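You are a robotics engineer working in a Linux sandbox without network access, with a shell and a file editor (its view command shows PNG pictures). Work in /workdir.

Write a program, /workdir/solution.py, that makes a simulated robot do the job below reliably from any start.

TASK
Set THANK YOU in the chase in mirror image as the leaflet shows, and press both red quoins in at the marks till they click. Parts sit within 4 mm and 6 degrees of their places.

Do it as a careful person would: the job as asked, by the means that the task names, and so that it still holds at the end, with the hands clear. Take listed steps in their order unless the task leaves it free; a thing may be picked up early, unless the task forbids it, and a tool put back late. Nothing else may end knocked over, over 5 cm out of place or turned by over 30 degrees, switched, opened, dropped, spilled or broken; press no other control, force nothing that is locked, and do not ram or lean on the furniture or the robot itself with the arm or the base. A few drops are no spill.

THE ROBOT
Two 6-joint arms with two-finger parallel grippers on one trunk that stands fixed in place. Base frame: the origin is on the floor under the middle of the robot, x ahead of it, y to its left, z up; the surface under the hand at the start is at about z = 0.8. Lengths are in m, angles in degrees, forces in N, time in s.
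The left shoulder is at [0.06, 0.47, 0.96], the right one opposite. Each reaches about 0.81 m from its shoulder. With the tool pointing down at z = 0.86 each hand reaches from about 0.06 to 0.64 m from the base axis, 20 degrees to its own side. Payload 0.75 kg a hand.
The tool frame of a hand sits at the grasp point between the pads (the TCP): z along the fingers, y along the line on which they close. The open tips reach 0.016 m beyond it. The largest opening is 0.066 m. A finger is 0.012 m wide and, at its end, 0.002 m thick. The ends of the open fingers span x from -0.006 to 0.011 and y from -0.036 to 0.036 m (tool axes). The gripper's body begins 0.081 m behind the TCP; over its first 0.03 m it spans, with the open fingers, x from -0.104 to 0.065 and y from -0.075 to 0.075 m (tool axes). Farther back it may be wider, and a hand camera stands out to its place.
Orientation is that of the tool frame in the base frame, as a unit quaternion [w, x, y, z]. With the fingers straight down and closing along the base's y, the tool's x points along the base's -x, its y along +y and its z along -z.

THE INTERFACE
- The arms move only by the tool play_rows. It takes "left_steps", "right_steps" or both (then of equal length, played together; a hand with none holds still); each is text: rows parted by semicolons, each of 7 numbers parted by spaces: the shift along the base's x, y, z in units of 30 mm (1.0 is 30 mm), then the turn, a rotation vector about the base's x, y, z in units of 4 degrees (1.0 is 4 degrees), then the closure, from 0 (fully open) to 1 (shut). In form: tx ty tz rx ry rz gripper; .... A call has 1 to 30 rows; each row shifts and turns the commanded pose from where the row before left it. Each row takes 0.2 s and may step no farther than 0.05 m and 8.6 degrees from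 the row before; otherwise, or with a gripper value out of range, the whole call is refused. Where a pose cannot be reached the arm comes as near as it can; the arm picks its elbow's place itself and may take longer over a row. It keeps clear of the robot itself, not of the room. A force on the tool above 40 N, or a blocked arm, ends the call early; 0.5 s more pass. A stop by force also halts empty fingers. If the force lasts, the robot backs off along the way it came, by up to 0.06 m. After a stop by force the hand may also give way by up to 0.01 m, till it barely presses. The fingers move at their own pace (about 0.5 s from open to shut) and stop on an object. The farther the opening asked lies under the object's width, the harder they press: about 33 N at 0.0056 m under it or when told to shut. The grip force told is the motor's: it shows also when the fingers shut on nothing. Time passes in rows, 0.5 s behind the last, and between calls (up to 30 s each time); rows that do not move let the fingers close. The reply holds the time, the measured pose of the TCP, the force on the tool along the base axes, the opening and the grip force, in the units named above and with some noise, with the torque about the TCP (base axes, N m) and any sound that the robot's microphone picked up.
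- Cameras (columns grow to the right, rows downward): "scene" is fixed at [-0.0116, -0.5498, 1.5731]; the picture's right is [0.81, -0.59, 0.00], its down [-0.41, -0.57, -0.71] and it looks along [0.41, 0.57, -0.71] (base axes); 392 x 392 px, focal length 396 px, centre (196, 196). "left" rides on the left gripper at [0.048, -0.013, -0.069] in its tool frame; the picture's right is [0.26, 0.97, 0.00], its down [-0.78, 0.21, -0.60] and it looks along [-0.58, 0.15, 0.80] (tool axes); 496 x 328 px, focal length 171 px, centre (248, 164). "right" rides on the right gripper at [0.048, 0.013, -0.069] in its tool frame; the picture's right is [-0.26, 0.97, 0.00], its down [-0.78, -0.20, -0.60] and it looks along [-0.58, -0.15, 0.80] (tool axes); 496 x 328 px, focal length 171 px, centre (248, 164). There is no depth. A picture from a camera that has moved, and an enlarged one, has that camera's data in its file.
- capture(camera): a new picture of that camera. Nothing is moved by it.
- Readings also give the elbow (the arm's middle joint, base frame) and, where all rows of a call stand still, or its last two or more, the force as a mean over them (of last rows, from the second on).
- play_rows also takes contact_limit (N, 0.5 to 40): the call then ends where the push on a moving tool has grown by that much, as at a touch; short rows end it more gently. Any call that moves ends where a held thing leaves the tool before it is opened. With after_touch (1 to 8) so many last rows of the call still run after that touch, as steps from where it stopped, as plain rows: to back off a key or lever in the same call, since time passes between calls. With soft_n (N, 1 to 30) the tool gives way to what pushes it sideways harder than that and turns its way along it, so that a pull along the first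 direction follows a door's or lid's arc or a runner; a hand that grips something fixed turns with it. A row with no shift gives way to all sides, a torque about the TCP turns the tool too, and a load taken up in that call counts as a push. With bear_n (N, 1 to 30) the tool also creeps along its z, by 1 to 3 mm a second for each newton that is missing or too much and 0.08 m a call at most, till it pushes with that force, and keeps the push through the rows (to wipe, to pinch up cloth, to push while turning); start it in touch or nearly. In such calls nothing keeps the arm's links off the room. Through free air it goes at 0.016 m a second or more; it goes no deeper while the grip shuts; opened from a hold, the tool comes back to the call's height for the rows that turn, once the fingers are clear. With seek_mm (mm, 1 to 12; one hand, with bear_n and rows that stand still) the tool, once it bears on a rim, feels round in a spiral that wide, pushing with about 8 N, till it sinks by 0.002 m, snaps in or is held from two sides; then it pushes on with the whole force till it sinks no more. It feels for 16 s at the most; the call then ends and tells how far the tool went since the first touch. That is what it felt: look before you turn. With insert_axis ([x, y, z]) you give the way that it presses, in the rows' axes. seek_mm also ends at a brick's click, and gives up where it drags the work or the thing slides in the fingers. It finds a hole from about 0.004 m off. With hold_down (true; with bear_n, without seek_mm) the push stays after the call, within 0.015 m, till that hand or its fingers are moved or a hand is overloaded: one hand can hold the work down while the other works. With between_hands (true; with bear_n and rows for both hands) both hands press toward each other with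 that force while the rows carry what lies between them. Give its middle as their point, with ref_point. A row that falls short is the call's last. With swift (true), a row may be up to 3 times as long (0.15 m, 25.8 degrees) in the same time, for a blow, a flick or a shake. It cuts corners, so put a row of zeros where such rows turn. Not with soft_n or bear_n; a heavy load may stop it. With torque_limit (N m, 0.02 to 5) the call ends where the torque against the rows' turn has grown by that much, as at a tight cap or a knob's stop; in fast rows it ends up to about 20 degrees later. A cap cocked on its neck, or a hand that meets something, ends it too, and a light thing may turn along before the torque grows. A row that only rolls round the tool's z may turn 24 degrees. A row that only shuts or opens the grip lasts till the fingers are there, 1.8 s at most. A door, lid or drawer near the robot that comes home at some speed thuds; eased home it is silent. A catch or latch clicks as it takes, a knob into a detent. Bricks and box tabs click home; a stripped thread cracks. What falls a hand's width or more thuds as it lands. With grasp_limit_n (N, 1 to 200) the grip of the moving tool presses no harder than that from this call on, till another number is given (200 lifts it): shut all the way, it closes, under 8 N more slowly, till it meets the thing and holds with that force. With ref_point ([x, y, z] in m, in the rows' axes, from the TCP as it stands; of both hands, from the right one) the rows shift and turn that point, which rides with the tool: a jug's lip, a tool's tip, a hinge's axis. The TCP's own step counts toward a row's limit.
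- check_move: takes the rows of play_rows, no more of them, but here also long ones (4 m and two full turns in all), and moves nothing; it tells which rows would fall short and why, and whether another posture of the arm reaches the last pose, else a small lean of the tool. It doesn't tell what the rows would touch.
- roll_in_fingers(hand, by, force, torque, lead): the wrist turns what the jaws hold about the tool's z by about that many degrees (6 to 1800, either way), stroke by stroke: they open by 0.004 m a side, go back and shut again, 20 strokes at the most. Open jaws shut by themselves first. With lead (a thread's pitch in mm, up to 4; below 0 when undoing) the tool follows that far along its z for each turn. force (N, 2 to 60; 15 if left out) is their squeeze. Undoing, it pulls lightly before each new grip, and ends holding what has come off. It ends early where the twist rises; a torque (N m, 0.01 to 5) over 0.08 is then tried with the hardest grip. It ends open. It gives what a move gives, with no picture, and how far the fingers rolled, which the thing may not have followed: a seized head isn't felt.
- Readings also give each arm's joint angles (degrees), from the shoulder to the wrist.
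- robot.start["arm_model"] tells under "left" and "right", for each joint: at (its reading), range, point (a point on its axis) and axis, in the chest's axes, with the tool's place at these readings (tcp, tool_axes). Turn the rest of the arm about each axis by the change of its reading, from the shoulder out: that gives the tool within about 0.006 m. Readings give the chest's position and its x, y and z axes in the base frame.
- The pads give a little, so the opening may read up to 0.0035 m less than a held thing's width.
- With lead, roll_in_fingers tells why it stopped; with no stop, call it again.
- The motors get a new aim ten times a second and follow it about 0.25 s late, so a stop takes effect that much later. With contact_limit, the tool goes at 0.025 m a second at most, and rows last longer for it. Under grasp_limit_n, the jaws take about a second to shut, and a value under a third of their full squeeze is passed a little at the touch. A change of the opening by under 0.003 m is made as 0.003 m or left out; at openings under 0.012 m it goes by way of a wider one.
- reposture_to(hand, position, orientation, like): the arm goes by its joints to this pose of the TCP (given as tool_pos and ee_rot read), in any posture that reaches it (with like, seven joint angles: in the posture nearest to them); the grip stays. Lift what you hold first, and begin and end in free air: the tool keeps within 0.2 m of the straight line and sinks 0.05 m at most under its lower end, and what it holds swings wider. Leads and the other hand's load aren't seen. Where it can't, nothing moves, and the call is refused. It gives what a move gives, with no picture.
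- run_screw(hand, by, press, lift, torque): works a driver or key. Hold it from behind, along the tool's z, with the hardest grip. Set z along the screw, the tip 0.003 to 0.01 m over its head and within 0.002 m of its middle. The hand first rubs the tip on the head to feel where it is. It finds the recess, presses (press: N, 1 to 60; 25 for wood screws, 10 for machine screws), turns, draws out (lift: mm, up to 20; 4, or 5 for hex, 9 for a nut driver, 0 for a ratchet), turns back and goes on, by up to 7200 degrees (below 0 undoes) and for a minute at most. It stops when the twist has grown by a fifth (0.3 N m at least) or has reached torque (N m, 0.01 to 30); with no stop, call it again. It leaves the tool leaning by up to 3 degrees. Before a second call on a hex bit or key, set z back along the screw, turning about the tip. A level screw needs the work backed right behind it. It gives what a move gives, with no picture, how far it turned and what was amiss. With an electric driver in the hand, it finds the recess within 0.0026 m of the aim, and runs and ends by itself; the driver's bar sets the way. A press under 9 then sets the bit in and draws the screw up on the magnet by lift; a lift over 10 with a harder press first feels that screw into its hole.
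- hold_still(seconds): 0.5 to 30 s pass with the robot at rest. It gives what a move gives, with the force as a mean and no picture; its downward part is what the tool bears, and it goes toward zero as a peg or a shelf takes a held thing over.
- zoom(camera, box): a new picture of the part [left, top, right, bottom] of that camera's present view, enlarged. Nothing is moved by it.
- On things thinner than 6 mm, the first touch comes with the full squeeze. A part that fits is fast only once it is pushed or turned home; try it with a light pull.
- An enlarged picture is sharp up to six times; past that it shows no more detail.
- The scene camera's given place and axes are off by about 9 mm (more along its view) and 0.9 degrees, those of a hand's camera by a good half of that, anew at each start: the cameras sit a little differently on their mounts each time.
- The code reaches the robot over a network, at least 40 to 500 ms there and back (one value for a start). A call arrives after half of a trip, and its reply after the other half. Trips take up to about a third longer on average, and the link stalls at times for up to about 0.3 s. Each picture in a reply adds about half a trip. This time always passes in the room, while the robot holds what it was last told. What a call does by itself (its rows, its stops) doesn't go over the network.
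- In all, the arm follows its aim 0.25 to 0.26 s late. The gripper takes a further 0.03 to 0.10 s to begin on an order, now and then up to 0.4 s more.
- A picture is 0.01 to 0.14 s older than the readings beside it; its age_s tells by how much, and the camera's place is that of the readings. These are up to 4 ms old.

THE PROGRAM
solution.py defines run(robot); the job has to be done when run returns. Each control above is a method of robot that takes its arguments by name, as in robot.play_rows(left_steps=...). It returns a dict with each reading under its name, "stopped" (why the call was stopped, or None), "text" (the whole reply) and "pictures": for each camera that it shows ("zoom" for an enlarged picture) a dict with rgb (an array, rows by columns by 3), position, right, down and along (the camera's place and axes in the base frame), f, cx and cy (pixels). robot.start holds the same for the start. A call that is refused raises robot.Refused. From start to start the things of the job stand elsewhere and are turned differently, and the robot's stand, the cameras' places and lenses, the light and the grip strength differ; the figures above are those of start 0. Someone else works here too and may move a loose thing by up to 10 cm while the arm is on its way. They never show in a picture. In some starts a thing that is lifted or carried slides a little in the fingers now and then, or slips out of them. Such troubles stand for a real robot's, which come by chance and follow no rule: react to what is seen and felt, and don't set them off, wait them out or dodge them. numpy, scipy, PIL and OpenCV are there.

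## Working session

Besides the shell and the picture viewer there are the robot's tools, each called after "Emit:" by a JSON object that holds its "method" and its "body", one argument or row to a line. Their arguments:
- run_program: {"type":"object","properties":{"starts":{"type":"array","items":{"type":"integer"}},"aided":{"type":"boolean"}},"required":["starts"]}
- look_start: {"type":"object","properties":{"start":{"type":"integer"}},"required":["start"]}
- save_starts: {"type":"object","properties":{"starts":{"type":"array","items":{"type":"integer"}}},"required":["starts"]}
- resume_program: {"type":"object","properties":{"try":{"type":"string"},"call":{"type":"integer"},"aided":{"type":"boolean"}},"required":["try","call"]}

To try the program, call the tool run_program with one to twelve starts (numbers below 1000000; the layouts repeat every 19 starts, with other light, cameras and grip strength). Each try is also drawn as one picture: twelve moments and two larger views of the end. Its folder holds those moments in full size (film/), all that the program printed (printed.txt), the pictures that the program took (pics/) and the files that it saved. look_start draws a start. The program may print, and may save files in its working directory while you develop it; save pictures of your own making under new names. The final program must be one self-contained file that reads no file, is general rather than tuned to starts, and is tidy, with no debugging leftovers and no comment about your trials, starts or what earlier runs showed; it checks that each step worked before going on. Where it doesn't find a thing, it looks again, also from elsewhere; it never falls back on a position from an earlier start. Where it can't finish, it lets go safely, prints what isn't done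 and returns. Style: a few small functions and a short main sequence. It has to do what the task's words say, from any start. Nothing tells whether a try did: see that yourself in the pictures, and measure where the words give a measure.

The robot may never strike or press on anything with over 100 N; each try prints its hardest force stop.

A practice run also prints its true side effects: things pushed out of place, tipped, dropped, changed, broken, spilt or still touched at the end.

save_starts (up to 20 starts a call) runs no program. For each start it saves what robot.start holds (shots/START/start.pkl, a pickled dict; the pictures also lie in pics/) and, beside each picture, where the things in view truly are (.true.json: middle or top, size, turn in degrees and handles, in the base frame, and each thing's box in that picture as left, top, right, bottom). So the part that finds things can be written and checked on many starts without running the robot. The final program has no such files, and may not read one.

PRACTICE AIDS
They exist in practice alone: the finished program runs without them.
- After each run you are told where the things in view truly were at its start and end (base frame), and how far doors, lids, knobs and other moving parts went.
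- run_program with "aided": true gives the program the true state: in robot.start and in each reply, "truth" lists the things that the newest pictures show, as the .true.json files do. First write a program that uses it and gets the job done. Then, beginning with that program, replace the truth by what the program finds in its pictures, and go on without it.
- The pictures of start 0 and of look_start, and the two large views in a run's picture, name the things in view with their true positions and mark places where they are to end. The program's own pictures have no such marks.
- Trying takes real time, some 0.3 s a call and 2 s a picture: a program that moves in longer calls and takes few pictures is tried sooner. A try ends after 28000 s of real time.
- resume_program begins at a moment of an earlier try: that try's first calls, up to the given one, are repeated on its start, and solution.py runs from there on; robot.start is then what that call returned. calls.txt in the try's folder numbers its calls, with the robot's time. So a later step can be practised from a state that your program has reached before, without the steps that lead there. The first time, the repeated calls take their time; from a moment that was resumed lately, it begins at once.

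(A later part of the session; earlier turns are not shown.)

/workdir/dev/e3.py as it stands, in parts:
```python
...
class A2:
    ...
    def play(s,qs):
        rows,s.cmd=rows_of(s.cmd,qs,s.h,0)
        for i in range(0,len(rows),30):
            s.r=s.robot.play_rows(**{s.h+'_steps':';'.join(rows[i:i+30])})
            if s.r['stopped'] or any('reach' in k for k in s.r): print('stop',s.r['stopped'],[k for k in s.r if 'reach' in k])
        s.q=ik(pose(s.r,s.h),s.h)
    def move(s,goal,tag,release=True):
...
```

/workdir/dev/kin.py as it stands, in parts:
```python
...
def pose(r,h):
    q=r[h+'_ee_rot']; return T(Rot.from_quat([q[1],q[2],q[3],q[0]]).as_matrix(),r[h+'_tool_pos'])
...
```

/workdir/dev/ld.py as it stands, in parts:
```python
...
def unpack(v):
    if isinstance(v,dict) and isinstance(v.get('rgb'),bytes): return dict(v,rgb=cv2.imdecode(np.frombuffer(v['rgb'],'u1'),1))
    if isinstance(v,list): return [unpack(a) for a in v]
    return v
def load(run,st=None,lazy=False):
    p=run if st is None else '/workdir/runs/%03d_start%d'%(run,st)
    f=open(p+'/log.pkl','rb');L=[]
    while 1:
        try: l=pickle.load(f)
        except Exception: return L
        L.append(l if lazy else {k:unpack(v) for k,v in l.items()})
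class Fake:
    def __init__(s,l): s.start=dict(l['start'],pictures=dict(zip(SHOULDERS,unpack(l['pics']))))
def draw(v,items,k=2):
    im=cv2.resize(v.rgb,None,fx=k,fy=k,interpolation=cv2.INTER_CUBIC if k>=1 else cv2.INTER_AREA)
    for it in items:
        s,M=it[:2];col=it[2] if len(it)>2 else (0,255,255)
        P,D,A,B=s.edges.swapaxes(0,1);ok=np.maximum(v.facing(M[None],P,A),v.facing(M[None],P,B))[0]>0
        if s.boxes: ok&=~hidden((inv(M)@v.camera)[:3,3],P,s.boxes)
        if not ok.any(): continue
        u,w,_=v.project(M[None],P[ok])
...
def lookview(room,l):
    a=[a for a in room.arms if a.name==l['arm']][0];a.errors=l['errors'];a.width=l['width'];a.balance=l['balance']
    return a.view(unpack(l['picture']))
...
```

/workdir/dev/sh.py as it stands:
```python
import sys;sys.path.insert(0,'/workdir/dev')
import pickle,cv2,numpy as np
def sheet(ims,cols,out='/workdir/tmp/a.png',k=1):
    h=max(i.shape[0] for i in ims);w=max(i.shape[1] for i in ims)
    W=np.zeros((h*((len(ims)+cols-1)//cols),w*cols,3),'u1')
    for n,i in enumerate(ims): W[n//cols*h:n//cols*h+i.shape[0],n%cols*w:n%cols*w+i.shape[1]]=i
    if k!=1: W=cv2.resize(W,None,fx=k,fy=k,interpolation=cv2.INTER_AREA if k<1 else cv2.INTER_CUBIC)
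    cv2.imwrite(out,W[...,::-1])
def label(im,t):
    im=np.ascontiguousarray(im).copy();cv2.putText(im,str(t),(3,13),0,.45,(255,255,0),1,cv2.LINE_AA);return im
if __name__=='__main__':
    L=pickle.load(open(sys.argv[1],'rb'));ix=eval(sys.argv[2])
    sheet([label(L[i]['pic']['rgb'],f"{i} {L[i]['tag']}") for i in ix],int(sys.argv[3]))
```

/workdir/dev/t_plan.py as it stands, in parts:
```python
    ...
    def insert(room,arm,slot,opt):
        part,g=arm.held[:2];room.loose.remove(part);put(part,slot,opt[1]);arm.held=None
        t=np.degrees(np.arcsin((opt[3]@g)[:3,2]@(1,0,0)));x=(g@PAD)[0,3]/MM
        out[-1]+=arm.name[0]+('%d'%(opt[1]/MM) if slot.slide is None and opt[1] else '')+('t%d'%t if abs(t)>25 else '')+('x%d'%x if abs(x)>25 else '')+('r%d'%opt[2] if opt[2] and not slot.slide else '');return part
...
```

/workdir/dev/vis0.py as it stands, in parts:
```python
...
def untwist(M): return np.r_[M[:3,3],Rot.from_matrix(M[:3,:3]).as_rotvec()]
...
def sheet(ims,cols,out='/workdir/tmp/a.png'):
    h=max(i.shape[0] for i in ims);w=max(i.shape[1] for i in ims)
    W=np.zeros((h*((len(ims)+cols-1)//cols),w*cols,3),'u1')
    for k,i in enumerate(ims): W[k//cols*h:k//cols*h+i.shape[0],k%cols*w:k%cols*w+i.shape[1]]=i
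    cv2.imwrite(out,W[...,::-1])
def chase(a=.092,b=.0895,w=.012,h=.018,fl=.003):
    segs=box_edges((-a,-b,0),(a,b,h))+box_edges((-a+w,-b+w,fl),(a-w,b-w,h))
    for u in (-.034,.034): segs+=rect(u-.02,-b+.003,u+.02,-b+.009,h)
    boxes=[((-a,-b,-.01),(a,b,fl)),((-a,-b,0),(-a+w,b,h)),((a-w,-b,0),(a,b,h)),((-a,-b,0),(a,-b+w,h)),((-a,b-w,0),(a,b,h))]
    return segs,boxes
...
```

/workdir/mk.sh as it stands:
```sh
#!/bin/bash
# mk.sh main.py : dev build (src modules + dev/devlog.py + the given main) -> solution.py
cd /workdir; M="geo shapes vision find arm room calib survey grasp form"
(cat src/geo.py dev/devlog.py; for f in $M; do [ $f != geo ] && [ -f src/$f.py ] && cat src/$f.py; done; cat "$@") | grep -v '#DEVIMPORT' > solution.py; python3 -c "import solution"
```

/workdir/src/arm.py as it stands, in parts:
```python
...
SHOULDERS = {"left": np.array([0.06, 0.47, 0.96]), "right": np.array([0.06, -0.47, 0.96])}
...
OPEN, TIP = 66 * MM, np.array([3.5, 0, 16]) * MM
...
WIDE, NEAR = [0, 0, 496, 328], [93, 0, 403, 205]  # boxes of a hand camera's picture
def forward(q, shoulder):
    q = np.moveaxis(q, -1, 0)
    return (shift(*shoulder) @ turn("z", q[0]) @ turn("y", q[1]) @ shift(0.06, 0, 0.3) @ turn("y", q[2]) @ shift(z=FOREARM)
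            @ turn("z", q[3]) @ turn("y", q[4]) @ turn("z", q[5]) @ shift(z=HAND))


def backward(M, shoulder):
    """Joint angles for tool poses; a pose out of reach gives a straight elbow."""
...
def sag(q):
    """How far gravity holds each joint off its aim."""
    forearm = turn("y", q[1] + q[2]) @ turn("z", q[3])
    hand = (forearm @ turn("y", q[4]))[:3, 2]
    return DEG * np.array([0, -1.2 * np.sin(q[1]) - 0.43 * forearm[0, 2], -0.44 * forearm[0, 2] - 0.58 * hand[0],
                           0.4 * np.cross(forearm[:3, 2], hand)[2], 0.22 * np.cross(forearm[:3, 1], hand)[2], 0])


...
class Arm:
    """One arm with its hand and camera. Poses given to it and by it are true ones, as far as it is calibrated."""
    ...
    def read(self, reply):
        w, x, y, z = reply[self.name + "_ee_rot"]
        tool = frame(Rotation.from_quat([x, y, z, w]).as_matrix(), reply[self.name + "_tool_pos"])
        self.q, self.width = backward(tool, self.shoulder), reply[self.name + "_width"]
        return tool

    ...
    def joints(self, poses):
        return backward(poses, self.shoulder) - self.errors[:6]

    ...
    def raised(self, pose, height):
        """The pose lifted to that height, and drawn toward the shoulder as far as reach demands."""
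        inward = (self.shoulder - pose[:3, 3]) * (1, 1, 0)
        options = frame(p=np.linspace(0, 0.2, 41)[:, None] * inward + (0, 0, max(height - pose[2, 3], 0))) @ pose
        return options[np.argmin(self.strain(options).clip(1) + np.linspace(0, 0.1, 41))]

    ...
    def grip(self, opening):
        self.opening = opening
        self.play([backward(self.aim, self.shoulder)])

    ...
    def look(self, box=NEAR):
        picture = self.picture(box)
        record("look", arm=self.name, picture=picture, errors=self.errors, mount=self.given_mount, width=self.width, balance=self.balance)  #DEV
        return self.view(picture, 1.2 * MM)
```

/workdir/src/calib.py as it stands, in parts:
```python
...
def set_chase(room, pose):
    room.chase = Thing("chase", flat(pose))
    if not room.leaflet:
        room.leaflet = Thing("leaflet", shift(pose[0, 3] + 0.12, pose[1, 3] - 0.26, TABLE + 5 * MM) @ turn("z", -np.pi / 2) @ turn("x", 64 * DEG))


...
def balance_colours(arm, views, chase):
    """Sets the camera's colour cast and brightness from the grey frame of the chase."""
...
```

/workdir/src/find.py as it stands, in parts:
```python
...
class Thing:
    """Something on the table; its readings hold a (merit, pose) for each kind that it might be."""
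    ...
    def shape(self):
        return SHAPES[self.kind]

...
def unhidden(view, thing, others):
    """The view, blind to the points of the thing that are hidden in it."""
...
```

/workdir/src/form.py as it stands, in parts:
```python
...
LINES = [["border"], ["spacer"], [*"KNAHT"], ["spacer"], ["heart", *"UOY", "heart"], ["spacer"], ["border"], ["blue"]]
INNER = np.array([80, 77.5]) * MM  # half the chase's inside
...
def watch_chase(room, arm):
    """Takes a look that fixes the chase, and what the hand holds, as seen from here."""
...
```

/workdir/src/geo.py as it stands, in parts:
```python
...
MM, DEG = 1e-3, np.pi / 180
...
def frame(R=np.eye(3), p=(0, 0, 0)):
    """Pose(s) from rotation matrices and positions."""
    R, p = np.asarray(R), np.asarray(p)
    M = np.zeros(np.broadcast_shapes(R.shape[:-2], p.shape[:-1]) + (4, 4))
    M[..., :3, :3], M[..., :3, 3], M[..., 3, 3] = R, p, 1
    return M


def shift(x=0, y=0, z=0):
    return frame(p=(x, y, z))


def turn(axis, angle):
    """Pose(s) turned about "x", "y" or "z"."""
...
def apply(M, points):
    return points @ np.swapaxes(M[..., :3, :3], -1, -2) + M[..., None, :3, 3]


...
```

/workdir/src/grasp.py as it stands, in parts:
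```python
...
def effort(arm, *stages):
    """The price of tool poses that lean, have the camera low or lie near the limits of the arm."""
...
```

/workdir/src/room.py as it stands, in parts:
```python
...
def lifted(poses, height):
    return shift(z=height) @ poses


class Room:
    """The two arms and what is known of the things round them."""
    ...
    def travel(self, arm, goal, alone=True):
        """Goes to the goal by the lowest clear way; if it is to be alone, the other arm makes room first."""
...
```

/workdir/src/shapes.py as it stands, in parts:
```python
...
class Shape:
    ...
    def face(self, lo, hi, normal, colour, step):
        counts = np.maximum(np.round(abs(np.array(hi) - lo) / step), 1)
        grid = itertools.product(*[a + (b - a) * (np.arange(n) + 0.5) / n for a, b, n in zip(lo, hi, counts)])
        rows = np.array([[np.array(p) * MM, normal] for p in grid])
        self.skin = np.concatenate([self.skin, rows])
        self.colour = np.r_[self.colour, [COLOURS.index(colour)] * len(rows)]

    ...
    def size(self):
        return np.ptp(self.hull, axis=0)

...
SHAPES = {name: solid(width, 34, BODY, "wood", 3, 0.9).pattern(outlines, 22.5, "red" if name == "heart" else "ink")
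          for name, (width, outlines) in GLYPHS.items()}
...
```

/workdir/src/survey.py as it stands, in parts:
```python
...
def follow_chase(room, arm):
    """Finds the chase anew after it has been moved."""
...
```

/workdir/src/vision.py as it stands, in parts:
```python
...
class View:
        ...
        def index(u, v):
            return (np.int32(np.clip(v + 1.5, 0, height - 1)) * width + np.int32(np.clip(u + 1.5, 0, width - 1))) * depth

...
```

```bash
cd /workdir && for s in 114 115 116 117 122; do echo "== $s"; grep -E "TROUBLE|MISPLACED|JUMP|press|stopped" runs/018_start$s/notes.txt | cut -c1-210 | awk '{k=$3 $4 $5 $6 $7; if (c[k]++<2) print}' | head -14; done; tail -3 runs/018_start123/notes.txt | cut -c1-200; ls -la runs/018_start124 runs/018_start132
```

```text
== 114
 1084 #173 TROUBLE the fingers missed the border part
 1119 #190 track border [ -5.    3.9 -11.8  -0.2  -0.8   0.7] 0.440 gain [16.] JUMP1
 1130 #193 TROUBLE the fingers missed the border part
 1150 #202 track border [ 15.4  13.4 -10.5  -0.7  -0.9  -2. ] 0.607 gain [84.] JUMP1
 1153 #203 stopped left time_s: 479.5
 1153 #204 TROUBLE the left arm was stopped
 1204 #225 track border [ 16.1  13.7 -11.9  -0.8  -2.1  -1.6] 0.623 gain [81.] JUMP1
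 1207 #226 stopped left time_s: 518.5
 1207 #227 TROUBLE the left arm was stopped
 1612 #424 track spacer [-0.   2.7 -2.5  2.3 -1.6 -0.3] 0.702 gain [ 18. -10.  -3.   4.   2.] JUMP1
== 115
 1106 #201 TROUBLE the T part is not where it was
 1569 #417 track Y [-1.2  1.2 -4.2 -0.8  1.5  0.3] 0.580 gain [27. -2.  9.  4. -5.] JUMP1
 1832 #531 track spacer [-1.1 -5.5  5.4 90.7  0.3  0.2] 0.672 gain [ 58.  16.  11.   6.  14.  18.  50. 101.  26.  37.   6.] JUMP8
 1832 #532 placed spacer [-1.1 -5.5  5.4 90.7  0.3  0.2] 0.672 MISPLACED
 1878 #549 track border [-0.5 -0.4  7.  -0.1  1.2 -0. ] 0.585 gain [ 30. -36.  -4. -11. -13.] JUMP1
 1885 #552 TROUBLE the border part did not go in
 1944 #575 TROUBLE the border part did not go in
 2124 #659 track blue [-0.7 -7.5 -0.3  1.6  1.   0.3] 0.663 gain [ 17.  -3. -43. -11. -46. -11. -40. -60. -48. -68. -65.] JUMP1
 2124 #660 placed blue [-0.7 -7.5 -0.3  1.6  1.   0.3] 0.663 MISPLACED
 2158 #681 TROUBLE the quoin part did not go in
 2184 #692 TROUBLE the quoin part did not go in
== 116
 1857 #510 TROUBLE the fingers missed the border part
 1873 #516 TROUBLE the fingers missed the border part
 1898 #525 track border [ 7.1  0.9 -4.3 14.2  1.9 14.4] 0.602 gain [26.] JUMP1
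 1920 #536 TROUBLE the border part is not where it was
 2018 #579 track blue [-0.7 11.2 -5.7  0.2 -2.  -7.1] 0.408 gain [30.] JUMP1
 2018 #580 TROUBLE the blue part is not where it was
 2159 #643 stopped left time_s: 1303.2
stopped in row 7 (left hand): the held thing left the tool; the commanded pose is now the measured one
 2159 #644 TROUBLE the left arm was stopped
 2320 #733 stopped left time_s: 1472.4
 2320 #734 TROUBLE the left arm was stopped
 2332 #740 stopped left time_s: 1482.7
 2342 #747 stopped left time_s: 1492.9
 2352 #754 stopped left time_s: 1503.2
== 117
 1826 #558 stopped left time_s: 943.6
 1826 #559 TROUBLE the left arm was stopped
 1839 #565 stopped left time_s: 953.1
 1839 #566 TROUBLE the left arm was stopped
 1849 #571 stopped left time_s: 959.5
 1862 #578 stopped left time_s: 968.8
 1874 #585 stopped left time_s: 977.9
 1887 #592 stopped left time_s: 986.7
 1900 #599 stopped left time_s: 995.9
 1913 #606 stopped left time_s: 1005.0
 1924 #612 stopped left time_s: 1011.8
 1937 #619 stopped left time_s: 1020.9
 1949 #626 stopped left time_s: 1029.8
 1962 #633 stopped left time_s: 1039.0
== 122
 1189 #213 track K [ 20.  -40.6   3.2   1.2   0.6   4.5] 0.076 gain [27.] JUMP1
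 1189 #214 TROUBLE the K part is not where it was
 1575 #399 track heart [ 0.4 -0.4 -4.1  0.4  2.2  0.1] 0.593 gain [ 19. -13.  -0.  -0. -23.] JUMP1
 2293 #757 press at [ 0.1548 -0.2939 -0.9432] [ 1.7697 -1.0812  3.8348] (-3.100 3.400 0.500) 0
 2303 #757 press 8 [ 4.1898 -6.0054  3.444 ] None (time_s: 1388.9 left_wrist_force: [-11.0, 9.8, 10.3] left_mean force: [-9.85, 8.36, 8.6] left_ft_torque: [0.15, 0.25, -0.06] left joints allow a turn about the 
 2314 #759 press 16 [  4.4921 -19.5351 -10.6663] None (time_s: 1393.1 left_wrist_force: [-5.3, 2.0, 8.5] left_mean force: [-8.98, 6.56, 14.17] left_ft_torque: [0.02, -0.11, 0.0] left joints allow a turn about t
 2324 #761 press 30 [ 13.6344 -28.5192 -10.7392] stopped in row 9 (left hand): the force on the tool passed its limit at 40 N (the readings are from after the stop); the commanded pose is now the measured one (
 2334 #771 press at [-0.0189 -0.1583 -0.9872] [-0.6325 -0.386   3.9782] (-8.500 8.500 -1.800) 0
 2343 #771 press 8 [ 1.8334 -2.8151  2.8875] None (time_s: 1408.6 left_wrist_force: [-5.6, 6.1, 11.8] left_mean force: [-6.95, 6.75, 9.12] left_ft_torque: [0.12, 0.08, -0.01] left joints allow a turn about the 
 2354 #773 press 16 [ 2.8054 -4.8279  2.8962] None (time_s: 1412.8 left_wrist_force: [-7.9, 8.8, 18.3] left_mean force: [-8.4, 8.81, 17.19] left_ft_torque: [0.32, 0.27, -0.08] left joints allow a turn about the
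 2364 #775 press 30 [  4.4558 -22.7911 -11.2827] None (time_s: 1416.9 left_wrist_force: [-7.4, 4.7, 24.5] left_mean force: [-11.63, 11.21, 26.78] left_ft_torque: [0.08, 0.19, -0.09] left joints allow a turn abo
   95 #39 travel right [0. 0. 0. 0. 0.]
   98 #41 travel right [0. 0. 0. 0. 0.]
  105 #43 mat [ 0.4363 -0.2663  0.7981] (0.531 -0.005 331.780)
runs/018_start124:
total 4736
drwxr-xr-x  2 agent agent    4096 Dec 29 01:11 .
drwxr-xr-x 60 agent agent    4096 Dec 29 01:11 ..
-rw-r--r--  1 agent agent 4743504 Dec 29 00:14 log.pkl
-rw-r--r--  1 agent agent    2721 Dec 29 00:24 notes.txt
-rw-r--r--  1 agent agent       0 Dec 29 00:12 printed.txt
-rw-r--r--  1 agent agent   87035 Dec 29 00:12 solution.py

runs/018_start132:
total 5528
drwxr-xr-x  2 agent agent    4096 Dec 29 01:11 .
drwxr-xr-x 60 agent agent    4096 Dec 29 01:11 ..
-rw-r--r--  1 agent agent 5557791 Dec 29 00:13 log.pkl
-rw-r--r--  1 agent agent    2774 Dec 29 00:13 notes.txt
-rw-r--r--  1 agent agent       0 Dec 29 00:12 printed.txt
-rw-r--r--  1 agent agent   87035 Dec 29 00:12 solution.py
```

View /workdir/runs/018_start122/film.png

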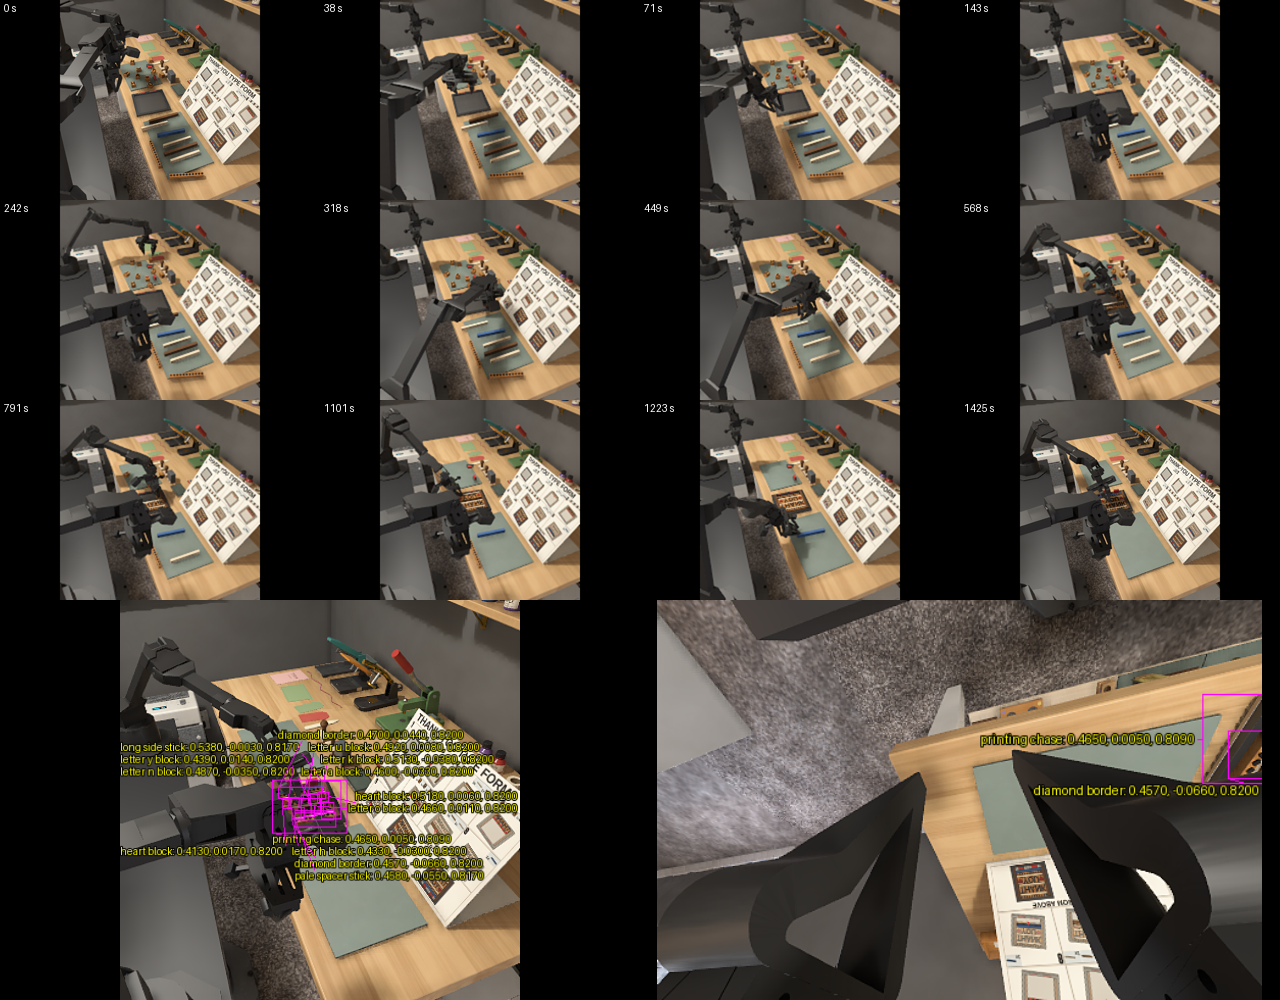

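```bash
cd /workdir && grep -A22 "===== quoin 18" runs/018_start117/notes.txt | grep -v -E "travel|^right|^left_(e|j|t|g|wi)|^chest" | cut -c1-330; grep -A14 "#558 stopped" runs/018_start117/notes.txt | grep -E "stopped|force|sound" | cut -c1-400;  echo; sed -n '/===== blue/,$p' runs/018_start122/notes.txt | grep -E "inserted|placed|slid|clasp|plan" | cut -c1-200; grep "press 8" runs/018_start122/notes.txt | head -1
```

```text
 1783 #543 ===== quoin 18
 1784 #543 plan quoin left insert (1.495 2.423)
 1798 #547 track quoin [ 0.1  0.  -1.3  1.3 -1.  -0.1] 0.519 gain [-4.] 
 1802 #549 clasp quoin 30.600 [ 0.4  0.3 -0.2 -0.2  0.   0.1]
 1807 #552 track quoin [-0.   0.  -0.3 -0.2 -0.  -0. ] 0.540 gain [  3. -17. -13.  -8. -21.] 
 1807 #553 plan quoin left insert (0.855)
 1823 #556 track quoin [-0.  -0.6 -0.2 -0.9  0.   0.1] 0.634 gain [  1. -12. -11.  -9. -17.] 
 1823 #557 track chase [ 1.1  0.8  0.1 -0.   0.1 -0.1] 0.595 gain [0.] 
 1826 #558 stopped left time_s: 943.6
left_wrist_force: [-0.4, -2.7, 2.3]
left_ft_torque: [0.08, -0.03, 0.25]
left hand out of reach, approached as far as the arm can: row 7 (row 7: the arm would meet the robot's body; short by 0.005 m and 0.0 degrees)
 1826 #558 stopped left time_s: 943.6
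left_wrist_force: [-0.4, -2.7, 2.3]
left_grip_force: 33.2
right_wrist_force: [-0.7, -0.1, 0.0]

 2113 #651 plan blue right hand_over (3.383)
 2125 #657 clasp blue 12.900 [-0.2  0.3 -0.2 -0.1 -0.3 -0. ]
 2129 #661 plan blue right hand_over (2.609)
 2147 #671 clasp blue 12.900 [-1.8 -0.2  1.1  0.1 -0.  -0.1]
 2150 #672 plan blue left insert (0.138)
 2174 #683 inserted blue (3.142 0.010 15) rise -1.340 1.592 [ 0.4  5.7  1.7  0.8  1.  -0.7]
 2184 #684 slid [ 1.   1.3 -3.5  0.2  0.2 -0.1]
 2201 #694 placed blue [-0.8 -0.3  0.   1.1  0.1 -0.9] 0.787 
 2201 #694 plan quoin left insert (3.475 0.330)
 2209 #699 clasp quoin 30.500 [-0.7  1.1  0.9 -0.2 -0.2  0.4]
 2212 #703 plan quoin left insert (0.181)
 2234 #713 inserted quoin (1.571 0 0) rise 0.142 0.671 [ 2.  -0.7  3.4  1.9 -0.  -0.3]
 2245 #723 placed quoin [-2.5  0.8  0.6 -1.2  0.4 -0.3] 0.517 
 2245 #723 plan quoin left insert (3.476)
 2252 #728 clasp quoin 30.800 [-0.2  0.7  0.1 -0.   0.   0.2]
 2256 #732 plan quoin left insert (0.634)
 2273 #742 inserted quoin (1.571 0 0) rise -0.259 0.340 [ 1.3 -1.1  3.  -0.8  0.4  1. ]
 2285 #752 placed quoin [-1.   1.4  0.4 -0.8 -0.3  1.4] 0.583 
 2303 #757 press 8 [ 4.1898 -6.0054  3.444 ] None (time_s: 1388.9 left_wrist_force: [-11.0, 9.8, 10.3] left_mean force: [-9.85, 8.36, 8.6] left_ft_torque: [0.15, 0.25, -0.06] left joints allow a turn about the tool's z of: [320.0, -20.0])
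```

```bash
cd /workdir && tail -42 runs/018_start122/calls.txt | cut -c1-100 | tr '\n' ';'; echo; grep " cal " runs/018_start122/notes.txt; python3 - <<'E'
import sys;sys.path.insert(0,'/workdir/dev')
from ld import *
L=load(18,117,lazy=True)
for l in L[553:572]:
    if l['tag']=='move':
        M=forward(l['goal'],SHOULDERS[l['arm']]);print(l['arm'],l['goal']/DEG,M[:3,3],'z',M[:3,2],'x',M[:3,0],'got',forward(l['q'],SHOULDERS[l['arm']])[:3,3])
E
```

```text
488 1345.1 s play_rows;489 1345.3 s capture;490 1348.7 s play_rows;491 1350.4 s play_rows;492 1352.6 s play_rows;493 1352.9 s capture;494 1358.5 s play_rows;495 1358.7 s capture;496 1364.2 s play_rows;497 1364.5 s capture;498 1366.2 s play_rows;499 1369.0 s play_rows;500 1372.4 s play_rows;501 1372.7 s capture;502 1376.0 s play_rows;503 1376.3 s capture;504 1381.3 s play_rows;505 1381.6 s capture;506 1385.1 s play_rows;507 1388.9 s play_rows;508 1389.2 s capture;509 1393.1 s play_rows;510 1393.4 s capture;511 1396.0 s play_rows;512 1396.2 s capture;513 1398.2 s play_rows;514 1398.4 s capture;515 1401.0 s play_rows;516 1401.2 s capture;517 1404.8 s play_rows;518 1408.6 s play_rows;519 1408.8 s capture;520 1412.8 s play_rows;521 1413.0 s capture;522 1416.9 s play_rows;523 1417.2 s capture;524 1419.2 s play_rows;525 1419.4 s capture;526 1421.3 s play_rows;527 1421.6 s capture;528 1425.0 s play_rows;529 1425.3 s capture;
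   62 #30 cal [0.4537 0.0091 0.8   ] ([-0.0126  0.0022 -0.0075  0.001   0.0003 -0.0012 -0.0004 -0.0008  0.0043  0.0032  0.0027 -0.0029] [ 0.0058  0.0088 -0.0047 -0.0639  0.064   0.0126 -0.0031 -0.0014  0.0002 -0.0017 -0.0069 -0.009 ])
left [-77.01  22.12 114.49  69.14  54.88  54.03] [ 0.30  0.10  0.87] z [ 0.79 -0.01 -0.62] x [ 0.62  0.01  0.79] got [ 0.30  0.10  0.87]
left [-75.73  27.75 114.23  72.82  51.77  48.71] [ 0.31  0.10  0.84] z [ 0.78 -0.01 -0.63] x [ 0.63  0.00  0.78] got [ 0.30  0.10  0.86]
left [-78.59  21.00 114.53  66.67  55.85  55.28] [ 0.29  0.10  0.88] z [ 0.78 -0.01 -0.63] x [ 0.63  0.01  0.78] got [ 0.29  0.10  0.88]
left [-76.63  21.93 114.07  68.10  54.29  55.51] [ 0.30  0.10  0.87] z [ 0.78 -0.01 -0.63] x [ 0.63  0.00  0.78] got [ 0.30  0.10  0.87]
left [-76.14  28.21 114.39  74.10  52.62  47.14] [ 0.31  0.10  0.83] z [ 0.79 -0.01 -0.61] x [ 0.61  0.01  0.79] got [ 0.30  0.10  0.86]
left [-77.05  22.33 114.32  69.47  54.99  53.91] [ 0.30  0.10  0.87] z [ 0.79 -0.01 -0.61] x [ 0.61  0.01  0.79] got [ 0.30  0.10  0.88]
left [-76.13  28.26 114.37  74.07  52.61  47.12] [ 0.31  0.10  0.83] z [ 0.79 -0.01 -0.61] x [ 0.61  0.01  0.79] got [ 0.31  0.10  0.86]
```

Emit:
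{"method": "save_starts", "body": {
  "starts": [122]
}}

```text
shots/122: start.pkl, pics/000_scene.true.json, pics/000_right.true.json, pics/000_left.true.json
```

```bash
cd /workdir && cat > dev/t_stiff.py <<'E'
from ld import *
def jac(q,sh):
    M=forward(q,sh);return np.array([np.r_[(forward(q+d,sh)-M)[:3,3],untwist(forward(q+d,sh)@inv(M))[3:]]/1e-6 for d in np.eye(6)*1e-6]).T
if __name__=='__main__':
  for d in sorted(glob.glob('runs/011_start10[0-5]'))+['runs/010_start2']:
    L=pickle.load(open(d+'/log.pkl','rb'));X=[];Y=[]
    for l in L:
        r=l.get('r')
        if not r or l.get('cmd') is None or l['h']+'_wrist_force' not in r: continue
        h=l['h'];sh=SHOULDERS[h];w,x,y,z=r[h+'_ee_rot'];q=backward(frame(Rotation.from_quat([x,y,z,w]).as_matrix(),r[h+'_tool_pos']),sh)
        c=l['cmd'];c=frame(c[1],c[0]) if isinstance(c,(tuple,list)) else c
        e=backward(c,sh)-q-sag(q)
        if abs(e).max()<.06: X.append(e);Y.append(-jac(q,sh).T@np.r_[r[h+'_wrist_force'],r[h+'_ft_torque']])
    X,Y=np.array(X),np.array(Y)
    print(d,len(X),np.array([np.polyfit(X[:,i],Y[:,i],1)[0] for i in range(6)]),np.array([np.corrcoef(X[:,i],Y[:,i])[0,1] for i in range(6)]))
E
python3 dev/t_stiff.py 2>&1 | tail -12
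```

```text
runs/011_start100 22 [  5.90 -20.47  88.81  -0.62 -32.14   0.06] [ 0.11 -0.61  0.50 -0.07 -0.28  0.02]
runs/011_start101 22 [ 17.08 -34.03  92.27   0.02 -47.25   0.82] [ 0.25 -0.71  0.60  0.00 -0.41  0.37]
runs/011_start102 24 [ 25.56 -13.33  46.67   2.38 -26.70  -0.09] [ 0.32 -0.26  0.33  0.23 -0.25 -0.03]
runs/011_start103 23 [ -1.37 -25.47  98.31   2.81 -55.94  -0.60] [-0.02 -0.70  0.62  0.36 -0.49 -0.35]
runs/011_start104 24 [  6.51 -19.69  90.20   0.72 -45.23   0.83] [ 0.16 -0.47  0.64  0.08 -0.44  0.43]
runs/011_start105 25 [ 12.84 -27.59  96.39  -0.33 -32.93   0.67] [ 0.29 -0.62  0.60 -0.04 -0.32  0.31]
Traceback (most recent call last):
  File "/workdir/dev/t_stiff.py", line 8, in <module>
    r=l.get('r')
      ^^^^^
AttributeError: 'tuple' object has no attribute 'get'
```

```bash
cd /workdir && df -h . | tail -1 && cat > dev/devlog.py <<'E'
import pickle,time,traceback,base64,zlib
np.set_printoptions(precision=4,suppress=True,linewidth=200)
_T0=time.time();_LOG=None;_TXT=None;_N=[0];_CALLS=[0];_PART=[0]
def record(tag,**kw):
    global _LOG
    if _LOG is None or _LOG.tell()>3e7: _LOG=open('log%s.pkl'%(_PART[0] or ''),'wb');_PART[0]+=1
    def pack(v):
        if isinstance(v,dict) and 'rgb' in v and not isinstance(v['rgb'],bytes): return dict(v,rgb=cv2.imencode('.png',np.asarray(v['rgb'],'u1'))[1].tobytes())
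        if isinstance(v,(list,tuple)): return [pack(a) for a in v]
        return v
    pickle.dump(dict(tag=tag,t=time.time()-_T0,call=_CALLS[0],**{k:pack(v) for k,v in kw.items()}),_LOG);_LOG.flush();_N[0]+=1
def note(*a):
    global _TXT
    if _TXT is None: _TXT=open('notes.txt','w')
    f=lambda v:'%.3f'%v if isinstance(v,(float,np.floating)) else '('+' '.join(f(x) for x in v)+')' if isinstance(v,(tuple,list)) else str(v)
    _TXT.write('%5.0f #%d '%(time.time()-_T0,_N[0])+' '.join(f(v) for v in a)+'\n');_TXT.flush()
class Counted:
    def __init__(s,robot): s._r=robot
    def __getattr__(s,n):
        v=getattr(s._r,n)
        if n in('start','Refused'): return v
        def f(**k): _CALLS[0]+=1;return v(**k)
        return f
def snapshot(room):
    T=lambda t:t and {k:v for k,v in vars(t).items() if k!='readings'}
    S=dict(call=_CALLS[0],arms=[{k:v for k,v in vars(a).items() if k not in('robot','reply','held')} for a in room.arms],busy=[a.name for a in room.busy],
           room={k:[T(t) for t in v] if isinstance(v,list) else T(v) for k,v in vars(room).items() if k in 'chase leaflet clutter mats loose placed lost'.split()})
    record('state',S=pickle.dumps(S));note('state at call',_CALLS[0])
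def restore(robot,text):
    S=pickle.loads(zlib.decompress(base64.b64decode(text)));room=Room.__new__(Room);room.arms=[];_CALLS[0]=S['call']
    def T(d):
        if d: t=Thing(d['kind'],d['pose']);vars(t).update(d);return t
    for d in S['arms']: a=Arm.__new__(Arm);vars(a).update(d,robot=robot,held=None);room.arms.append(a)
    vars(room).update({k:[T(t) for t in v] if isinstance(v,list) else T(v) for k,v in S['room'].items()},busy={a for a in room.arms if a.name in S['busy']})
    return room
E
python3 - <<'E'
s=open('/workdir/dev/ld.py').read()
a=s.index('def load(');b=s.index('class Fake')
s=s[:a]+'''def load(run,st=None,lazy=False):
    p=run if st is None else '/workdir/runs/%03d_start%d'%(run,st);L=[]
    for n in sorted(glob.glob(p+'/log*.pkl'),key=lambda n:(len(n),n)):
        f=open(n,'rb')
        while 1:
            try: l=pickle.load(f)
            except Exception: break
            L.append(l if lazy else {k:unpack(v) for k,v in l.items()})
    return L
def blank(L):
    """a room with the arms' mounts of a log"""
    room=Room(Fake(load(18,117,True)[0])) if L[0]['tag']!='start' else Room(Fake(L[0]))
    for l in L:
        if l['tag']=='look': [a for a in room.arms if a.name==l['arm']][0].given_mount=l['mount']
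    return room
'''+s[b:]
open('/workdir/dev/ld.py','w').write(s)
E
cat > dev/v.py <<'E'
# v.py run start cols k idx... : the look at or before each record number, with the tracks that follow it (idx+'p': plain)
from ld import *
L=load(int(sys.argv[1]),int(sys.argv[2]),lazy=True);room=blank(L);ims=[];k=float(sys.argv[4])
for a in sys.argv[5:]:
    plain=a.endswith('p');i=min(int(a.rstrip('p')),len(L)-1)
    while L[i]['tag']!='look': i-=1
    v=lookview(room,L[i]);items=[];j=i+1;txt=f'#{i} {L[i]["arm"][0]}'
    v.rgb=np.uint8(255*(v.rgb/255)**.75)
    while j<len(L) and L[j]['tag']=='track':
        t=L[j];th=Thing(t['kind'],t['pose']);sh=copy.copy(th.shape);sh.edges=sh.edges[unhidden(v,th,[Thing(*o) for o in t['others']]).edges]
        items.append((sh,t['pose'],(0,255,255) if t['kind']!='chase' else (0,255,0)));txt+=' %s %.2f'%(t['kind'],t['support'][0]);j+=1
    if not plain: v.rgb[v.free==0]//=np.uint8((1,1,2))
    ims.append(label(draw(v,[] if plain else items,k),txt))
sheet(ims,int(sys.argv[3]))
E
python3 - <<'E'
import sys;sys.path.insert(0,'/workdir/dev')
from ld import *
import base64,zlib
st=pickle.load(open('shots/122/start.pkl','rb'))
class R: start=st
room=Room(R)
E_=[[-0.0126,0.0022,-0.0075,0.001,0.0003,-0.0012,-0.0004,-0.0008,0.0043,0.0032,0.0027,-0.0029],[0.0058,0.0088,-0.0047,-0.0639,0.064,0.0126,-0.0031,-0.0014,0.0002,-0.0017,-0.0069,-0.009]]
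for a,e in zip(room.arms,E_): a.errors=np.array(e)
set_chase(room,shift(.4537,.0091)@turn('z',174*DEG))
v=INNER[1];C=room.chase.pose
room.placed=[Thing('side',C@shift(s*.0735,0,.008)@turn('z',np.pi/2)) for s in(-1,1)]
for kinds in LINES:
    d=SHAPES[kinds[0]].size[1];v-=d;w=np.array([SHAPES[k].size[0] for k in kinds])
    room.placed+=[Thing(k,C@shift(u,v+d/2,.008)) for k,u in zip(kinds,np.cumsum(w)-w/2-w.sum()/2)]
room.placed+=[Thing('quoin',C@shift(s*.034,-.0685,.008)) for s in(-1,1)]
T=lambda t:t and dict(kind=t.kind,pose=t.pose)
S=dict(call=503,arms=[{k:v for k,v in vars(a).items() if k not in('robot','reply','held')} for a in room.arms],busy=['left'],room={k:[T(t) for t in v] if isinstance(v,list) else T(v) for k,v in vars(room).items() if k in 'chase leaflet clutter mats loose placed lost'.split()})
open('tmp/state.py','w').write('STATE=%r\n'%base64.b64encode(zlib.compress(pickle.dumps(S))).decode())
E
cat > dev/e7.py <<'E'
def wake(robot):
    room=restore(Counted(robot),STATE);r=robot.hold_still(seconds=.5)
    for a in room.arms:
        tool=a.read(r);a.aim=forward(a.q+sag(a.q),a.shoulder);a.moves=0;a.opening=a.width
    return room
def run(robot):
    try:
        room=wake(robot);arm=room.arms[0];arm.opening=OPEN
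        for k in range(2): arm.move(arm.raised(arm.pose,.93+.01*k))
        views=[arm.look(WIDE)];balance_colours(arm,views,room.chase)
        follow_chase(room,arm)
        q=room.placed[-1];views=[]
        for k in range(4):
            room.face(arm,apply(q.pose,q.shape.hull),views,.11);views.append(watch_chase(room,arm));arm.look()
        arm.opening=0
        T=[shift(0,0,34.3*MM)@turn('z',y*DEG)@turn('y',np.pi)@shift(*-TIP) for y in range(0,360,90)]
        P=q.pose@np.array(T);P=P[np.argmin(effort(arm,P,lifted(P,.03)))];off=inv(room.chase.pose)@P
        room.travel(arm,lifted(P,.03));watch_chase(room,arm);P=room.chase.pose@off
        arm.move(lifted(P,.008),pace=.008);arm.move(lifted(P,-.002),pace=.008,touch=True)
        for d in range(4,90,6):
            ok=arm.move(lifted(P,-d*MM),pace=.008,touch=True) if 0 else arm.play([arm.joints(lifted(P,-d*MM))+sag(arm.q)]*4)
            r=arm.reply;record('press',q=arm.q,aim=backward(arm.aim,arm.shoulder),F=r['left_wrist_force'],M=r['left_ft_torque'])
            note('press',d,((arm.pose-P)[:3,3]/MM).round(1),r['left_wrist_force'],[l for l in r['text'].split('\n') if not l.startswith(('right','chest','left','time'))])
            if not ok or 'click' in r['text'] or norm((arm.pose-P)[:2,3])>.008: break
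        arm.look(WIDE);arm.move(lifted(P,.04));arm.grip(OPEN);views=[]
        for k in range(2):
            room.face(arm,apply(q.pose,q.shape.hull),views,.11);views.append(watch_chase(room,arm));arm.look()
    except Exception as e: note(traceback.format_exc());print('error',e)
E
./mk.sh tmp/state.py dev/e7.py
```

```text
/dev/vda        252G  2.1G   80G   3% /
```

Emit:
{"method": "resume_program", "body": {
  "try": "018_start122",
  "call": 503
}}

```text
start 122: the program ran to its end; ended at 1408 s after 21 calls; force stops 0; side effects: none; picture: runs/020_start122/film.png
truly, at the start (base frame, m): printing chase middle [0.458, 0.015, 0.809], turned 174.0 degrees; letter t block middle [0.574, 0.292, 0.82], turned -40.0 degrees; letter h block middle [0.409, 0.198, 0.82], turned -3.0 degrees; letter a block middle [0.461, 0.274, 0.82], turned -19.0 degrees; letter n block middle [0.473, 0.459, 0.82], turned -24.0 degrees; letter k block middle [0.488, 0.348, 0.82], turned -94.0 degrees; heart block middle [0.509, 0.226, 0.82], turned -6.0 degrees; letter y block middle [0.4, 0.325, 0.82], turned 129.0 degrees; letter o block middle [0.505, 0.158, 0.819], turned -147.0 degrees; letter u block middle [0.609, 0.453, 0.814], turned 78.0 degrees; heart block middle [0.614, 0.239, 0.813], turned 14.0 degrees; long side stick middle [0.48, -0.13, 0.817], turned 0.0 degrees; long side stick middle [0.48, -0.33, 0.817], turned 0.0 degrees; diamond border middle [0.369, -0.309, 0.812], turned -91.0 degrees; diamond border middle [0.447, -0.446, 0.816], turned 164.0 degrees; pale spacer stick middle [0.42, -0.163, 0.817], turned -2.0 degrees
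truly, at the end (base frame, m): printing chase middle [0.459, 0.009, 0.809], turned 175.0 degrees; letter t block middle [0.403, -0.024, 0.82], turned 175.0 degrees; letter h block middle [0.428, -0.026, 0.82], turned 175.0 degrees; letter a block middle [0.455, -0.028, 0.82], turned 175.0 degrees; letter n block middle [0.482, -0.031, 0.82], turned 175.0 degrees; letter k block middle [0.509, -0.033, 0.82], turned 175.0 degrees; heart block middle [0.513, 0.011, 0.82], turned 175.0 degrees; letter y block middle [0.433, 0.017, 0.82], turned 175.0 degrees; letter o block middle [0.46, 0.015, 0.82], turned 175.0 degrees; letter u block middle [0.487, 0.013, 0.82], turned 175.0 degrees; heart block middle [0.407, 0.02, 0.82], turned 175.0 degrees; long side stick middle [0.532, 0.003, 0.817], turned 85.0 degrees; long side stick middle [0.386, 0.015, 0.817], turned -95.0 degrees; diamond border middle [0.463, 0.049, 0.82], turned 175.0 degrees; diamond border middle [0.453, -0.062, 0.82], turned -5.0 degrees; pale spacer stick middle [0.454, -0.05, 0.817], turned 175.0 degrees
error the chase is not where it was
```

```bash
cd /workdir; ls runs | tail -4; cut -c1-220 runs/020_start122/notes.txt | tail -20; python3 - <<'E'
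import sys;sys.path.insert(0,'/workdir/dev')
from ld import *
L=load(20,122,True);print([i for i,l in enumerate(L) if l['tag']=='look'])
E
```

```text
018_start123
018_start124
018_start132
020_start122
 1285 #12 travel left [0. 0. 0. 0. 0.]
 1287 #15 chase [0.4494 0.0122 1.0699] [ 0.4653 -0.1681  0.8271] (0.343 -0.936 155.599)
 1287 #15 travel left [0. 0. 0. 0. 0.]
 1291 #18 chase [0.3119 0.0684 1.0622] [0.4805 0.0054 0.7701] (0.433 -0.425 251.984)
 1291 #18 travel left [0. 0. 0. 0. 0.]
 1294 #21 chase [0.5148 0.2058 1.0451] [ 0.3447 -0.1769  0.8197] (0.000 0.000 0.000)
 1294 #21 travel left [0. 0. 0. 0. 0.]
 1298 #24 chase [ 0.2827 -0.1048  1.0687] [ 0.4848 -0.004   0.7681] (0.404 -0.372 258.437)
 1298 #24 travel left [0. 0. 0. 0. 0.]
 1300 #27 chase [ 0.3344 -0.0597  1.0426] [0.4711 0.0126 0.7836] (0.416 -0.161 232.375)
 1300 #27 travel left [0. 0. 0. 0. 0.]
 1304 #30 chase [0.5271 0.1196 1.054 ] [ 0.4466 -0.0005  0.7933] (0.467 -0.556 249.312)
 1304 #30 Traceback (most recent call last):
  File "solution.py", line 1664, in run
    room.face(arm,apply(q.pose,q.shape.hull),views,.11);views.append(watch_chase(room,arm));arm.look()
                                                                     ~~~~~~~~~~~^^^^^^^^^^
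  File "solution.py", line 1547, in watch_chase
    raise Trouble("the chase is not where it was")
<run_path>.Trouble: the chase is not where it was

[3, 6, 9, 14, 17, 20, 23, 26, 29]
```

```bash
cd /workdir && head -8 runs/020_start122/notes.txt | cut -c1-200; python3 dev/v.py 20 122 3 0.9 3p 6p 9 17p 26p 29p
```

```text
 1278 #4 travel left [0. 0. 0. 0. 0.]
 1281 #7 chase [0.4518 0.0664 1.0743] [ 0.4555 -0.043   0.7847] (0.547 -0.389 171.195)
 1281 #7 travel left [0. 0. 0. 0. 0.]
 1284 #10 track chase [-10.   25.6  -5.8   1.3   1.4   2.9] 0.298 gain [49.] JUMP1
 1285 #12 travel left [0. 0. 0. 0. 0.]
 1287 #15 chase [0.4494 0.0122 1.0699] [ 0.4653 -0.1681  0.8271] (0.343 -0.936 155.599)
 1287 #15 travel left [0. 0. 0. 0. 0.]
 1291 #18 chase [0.3119 0.0684 1.0622] [0.4805 0.0054 0.7701] (0.433 -0.425 251.984)
```

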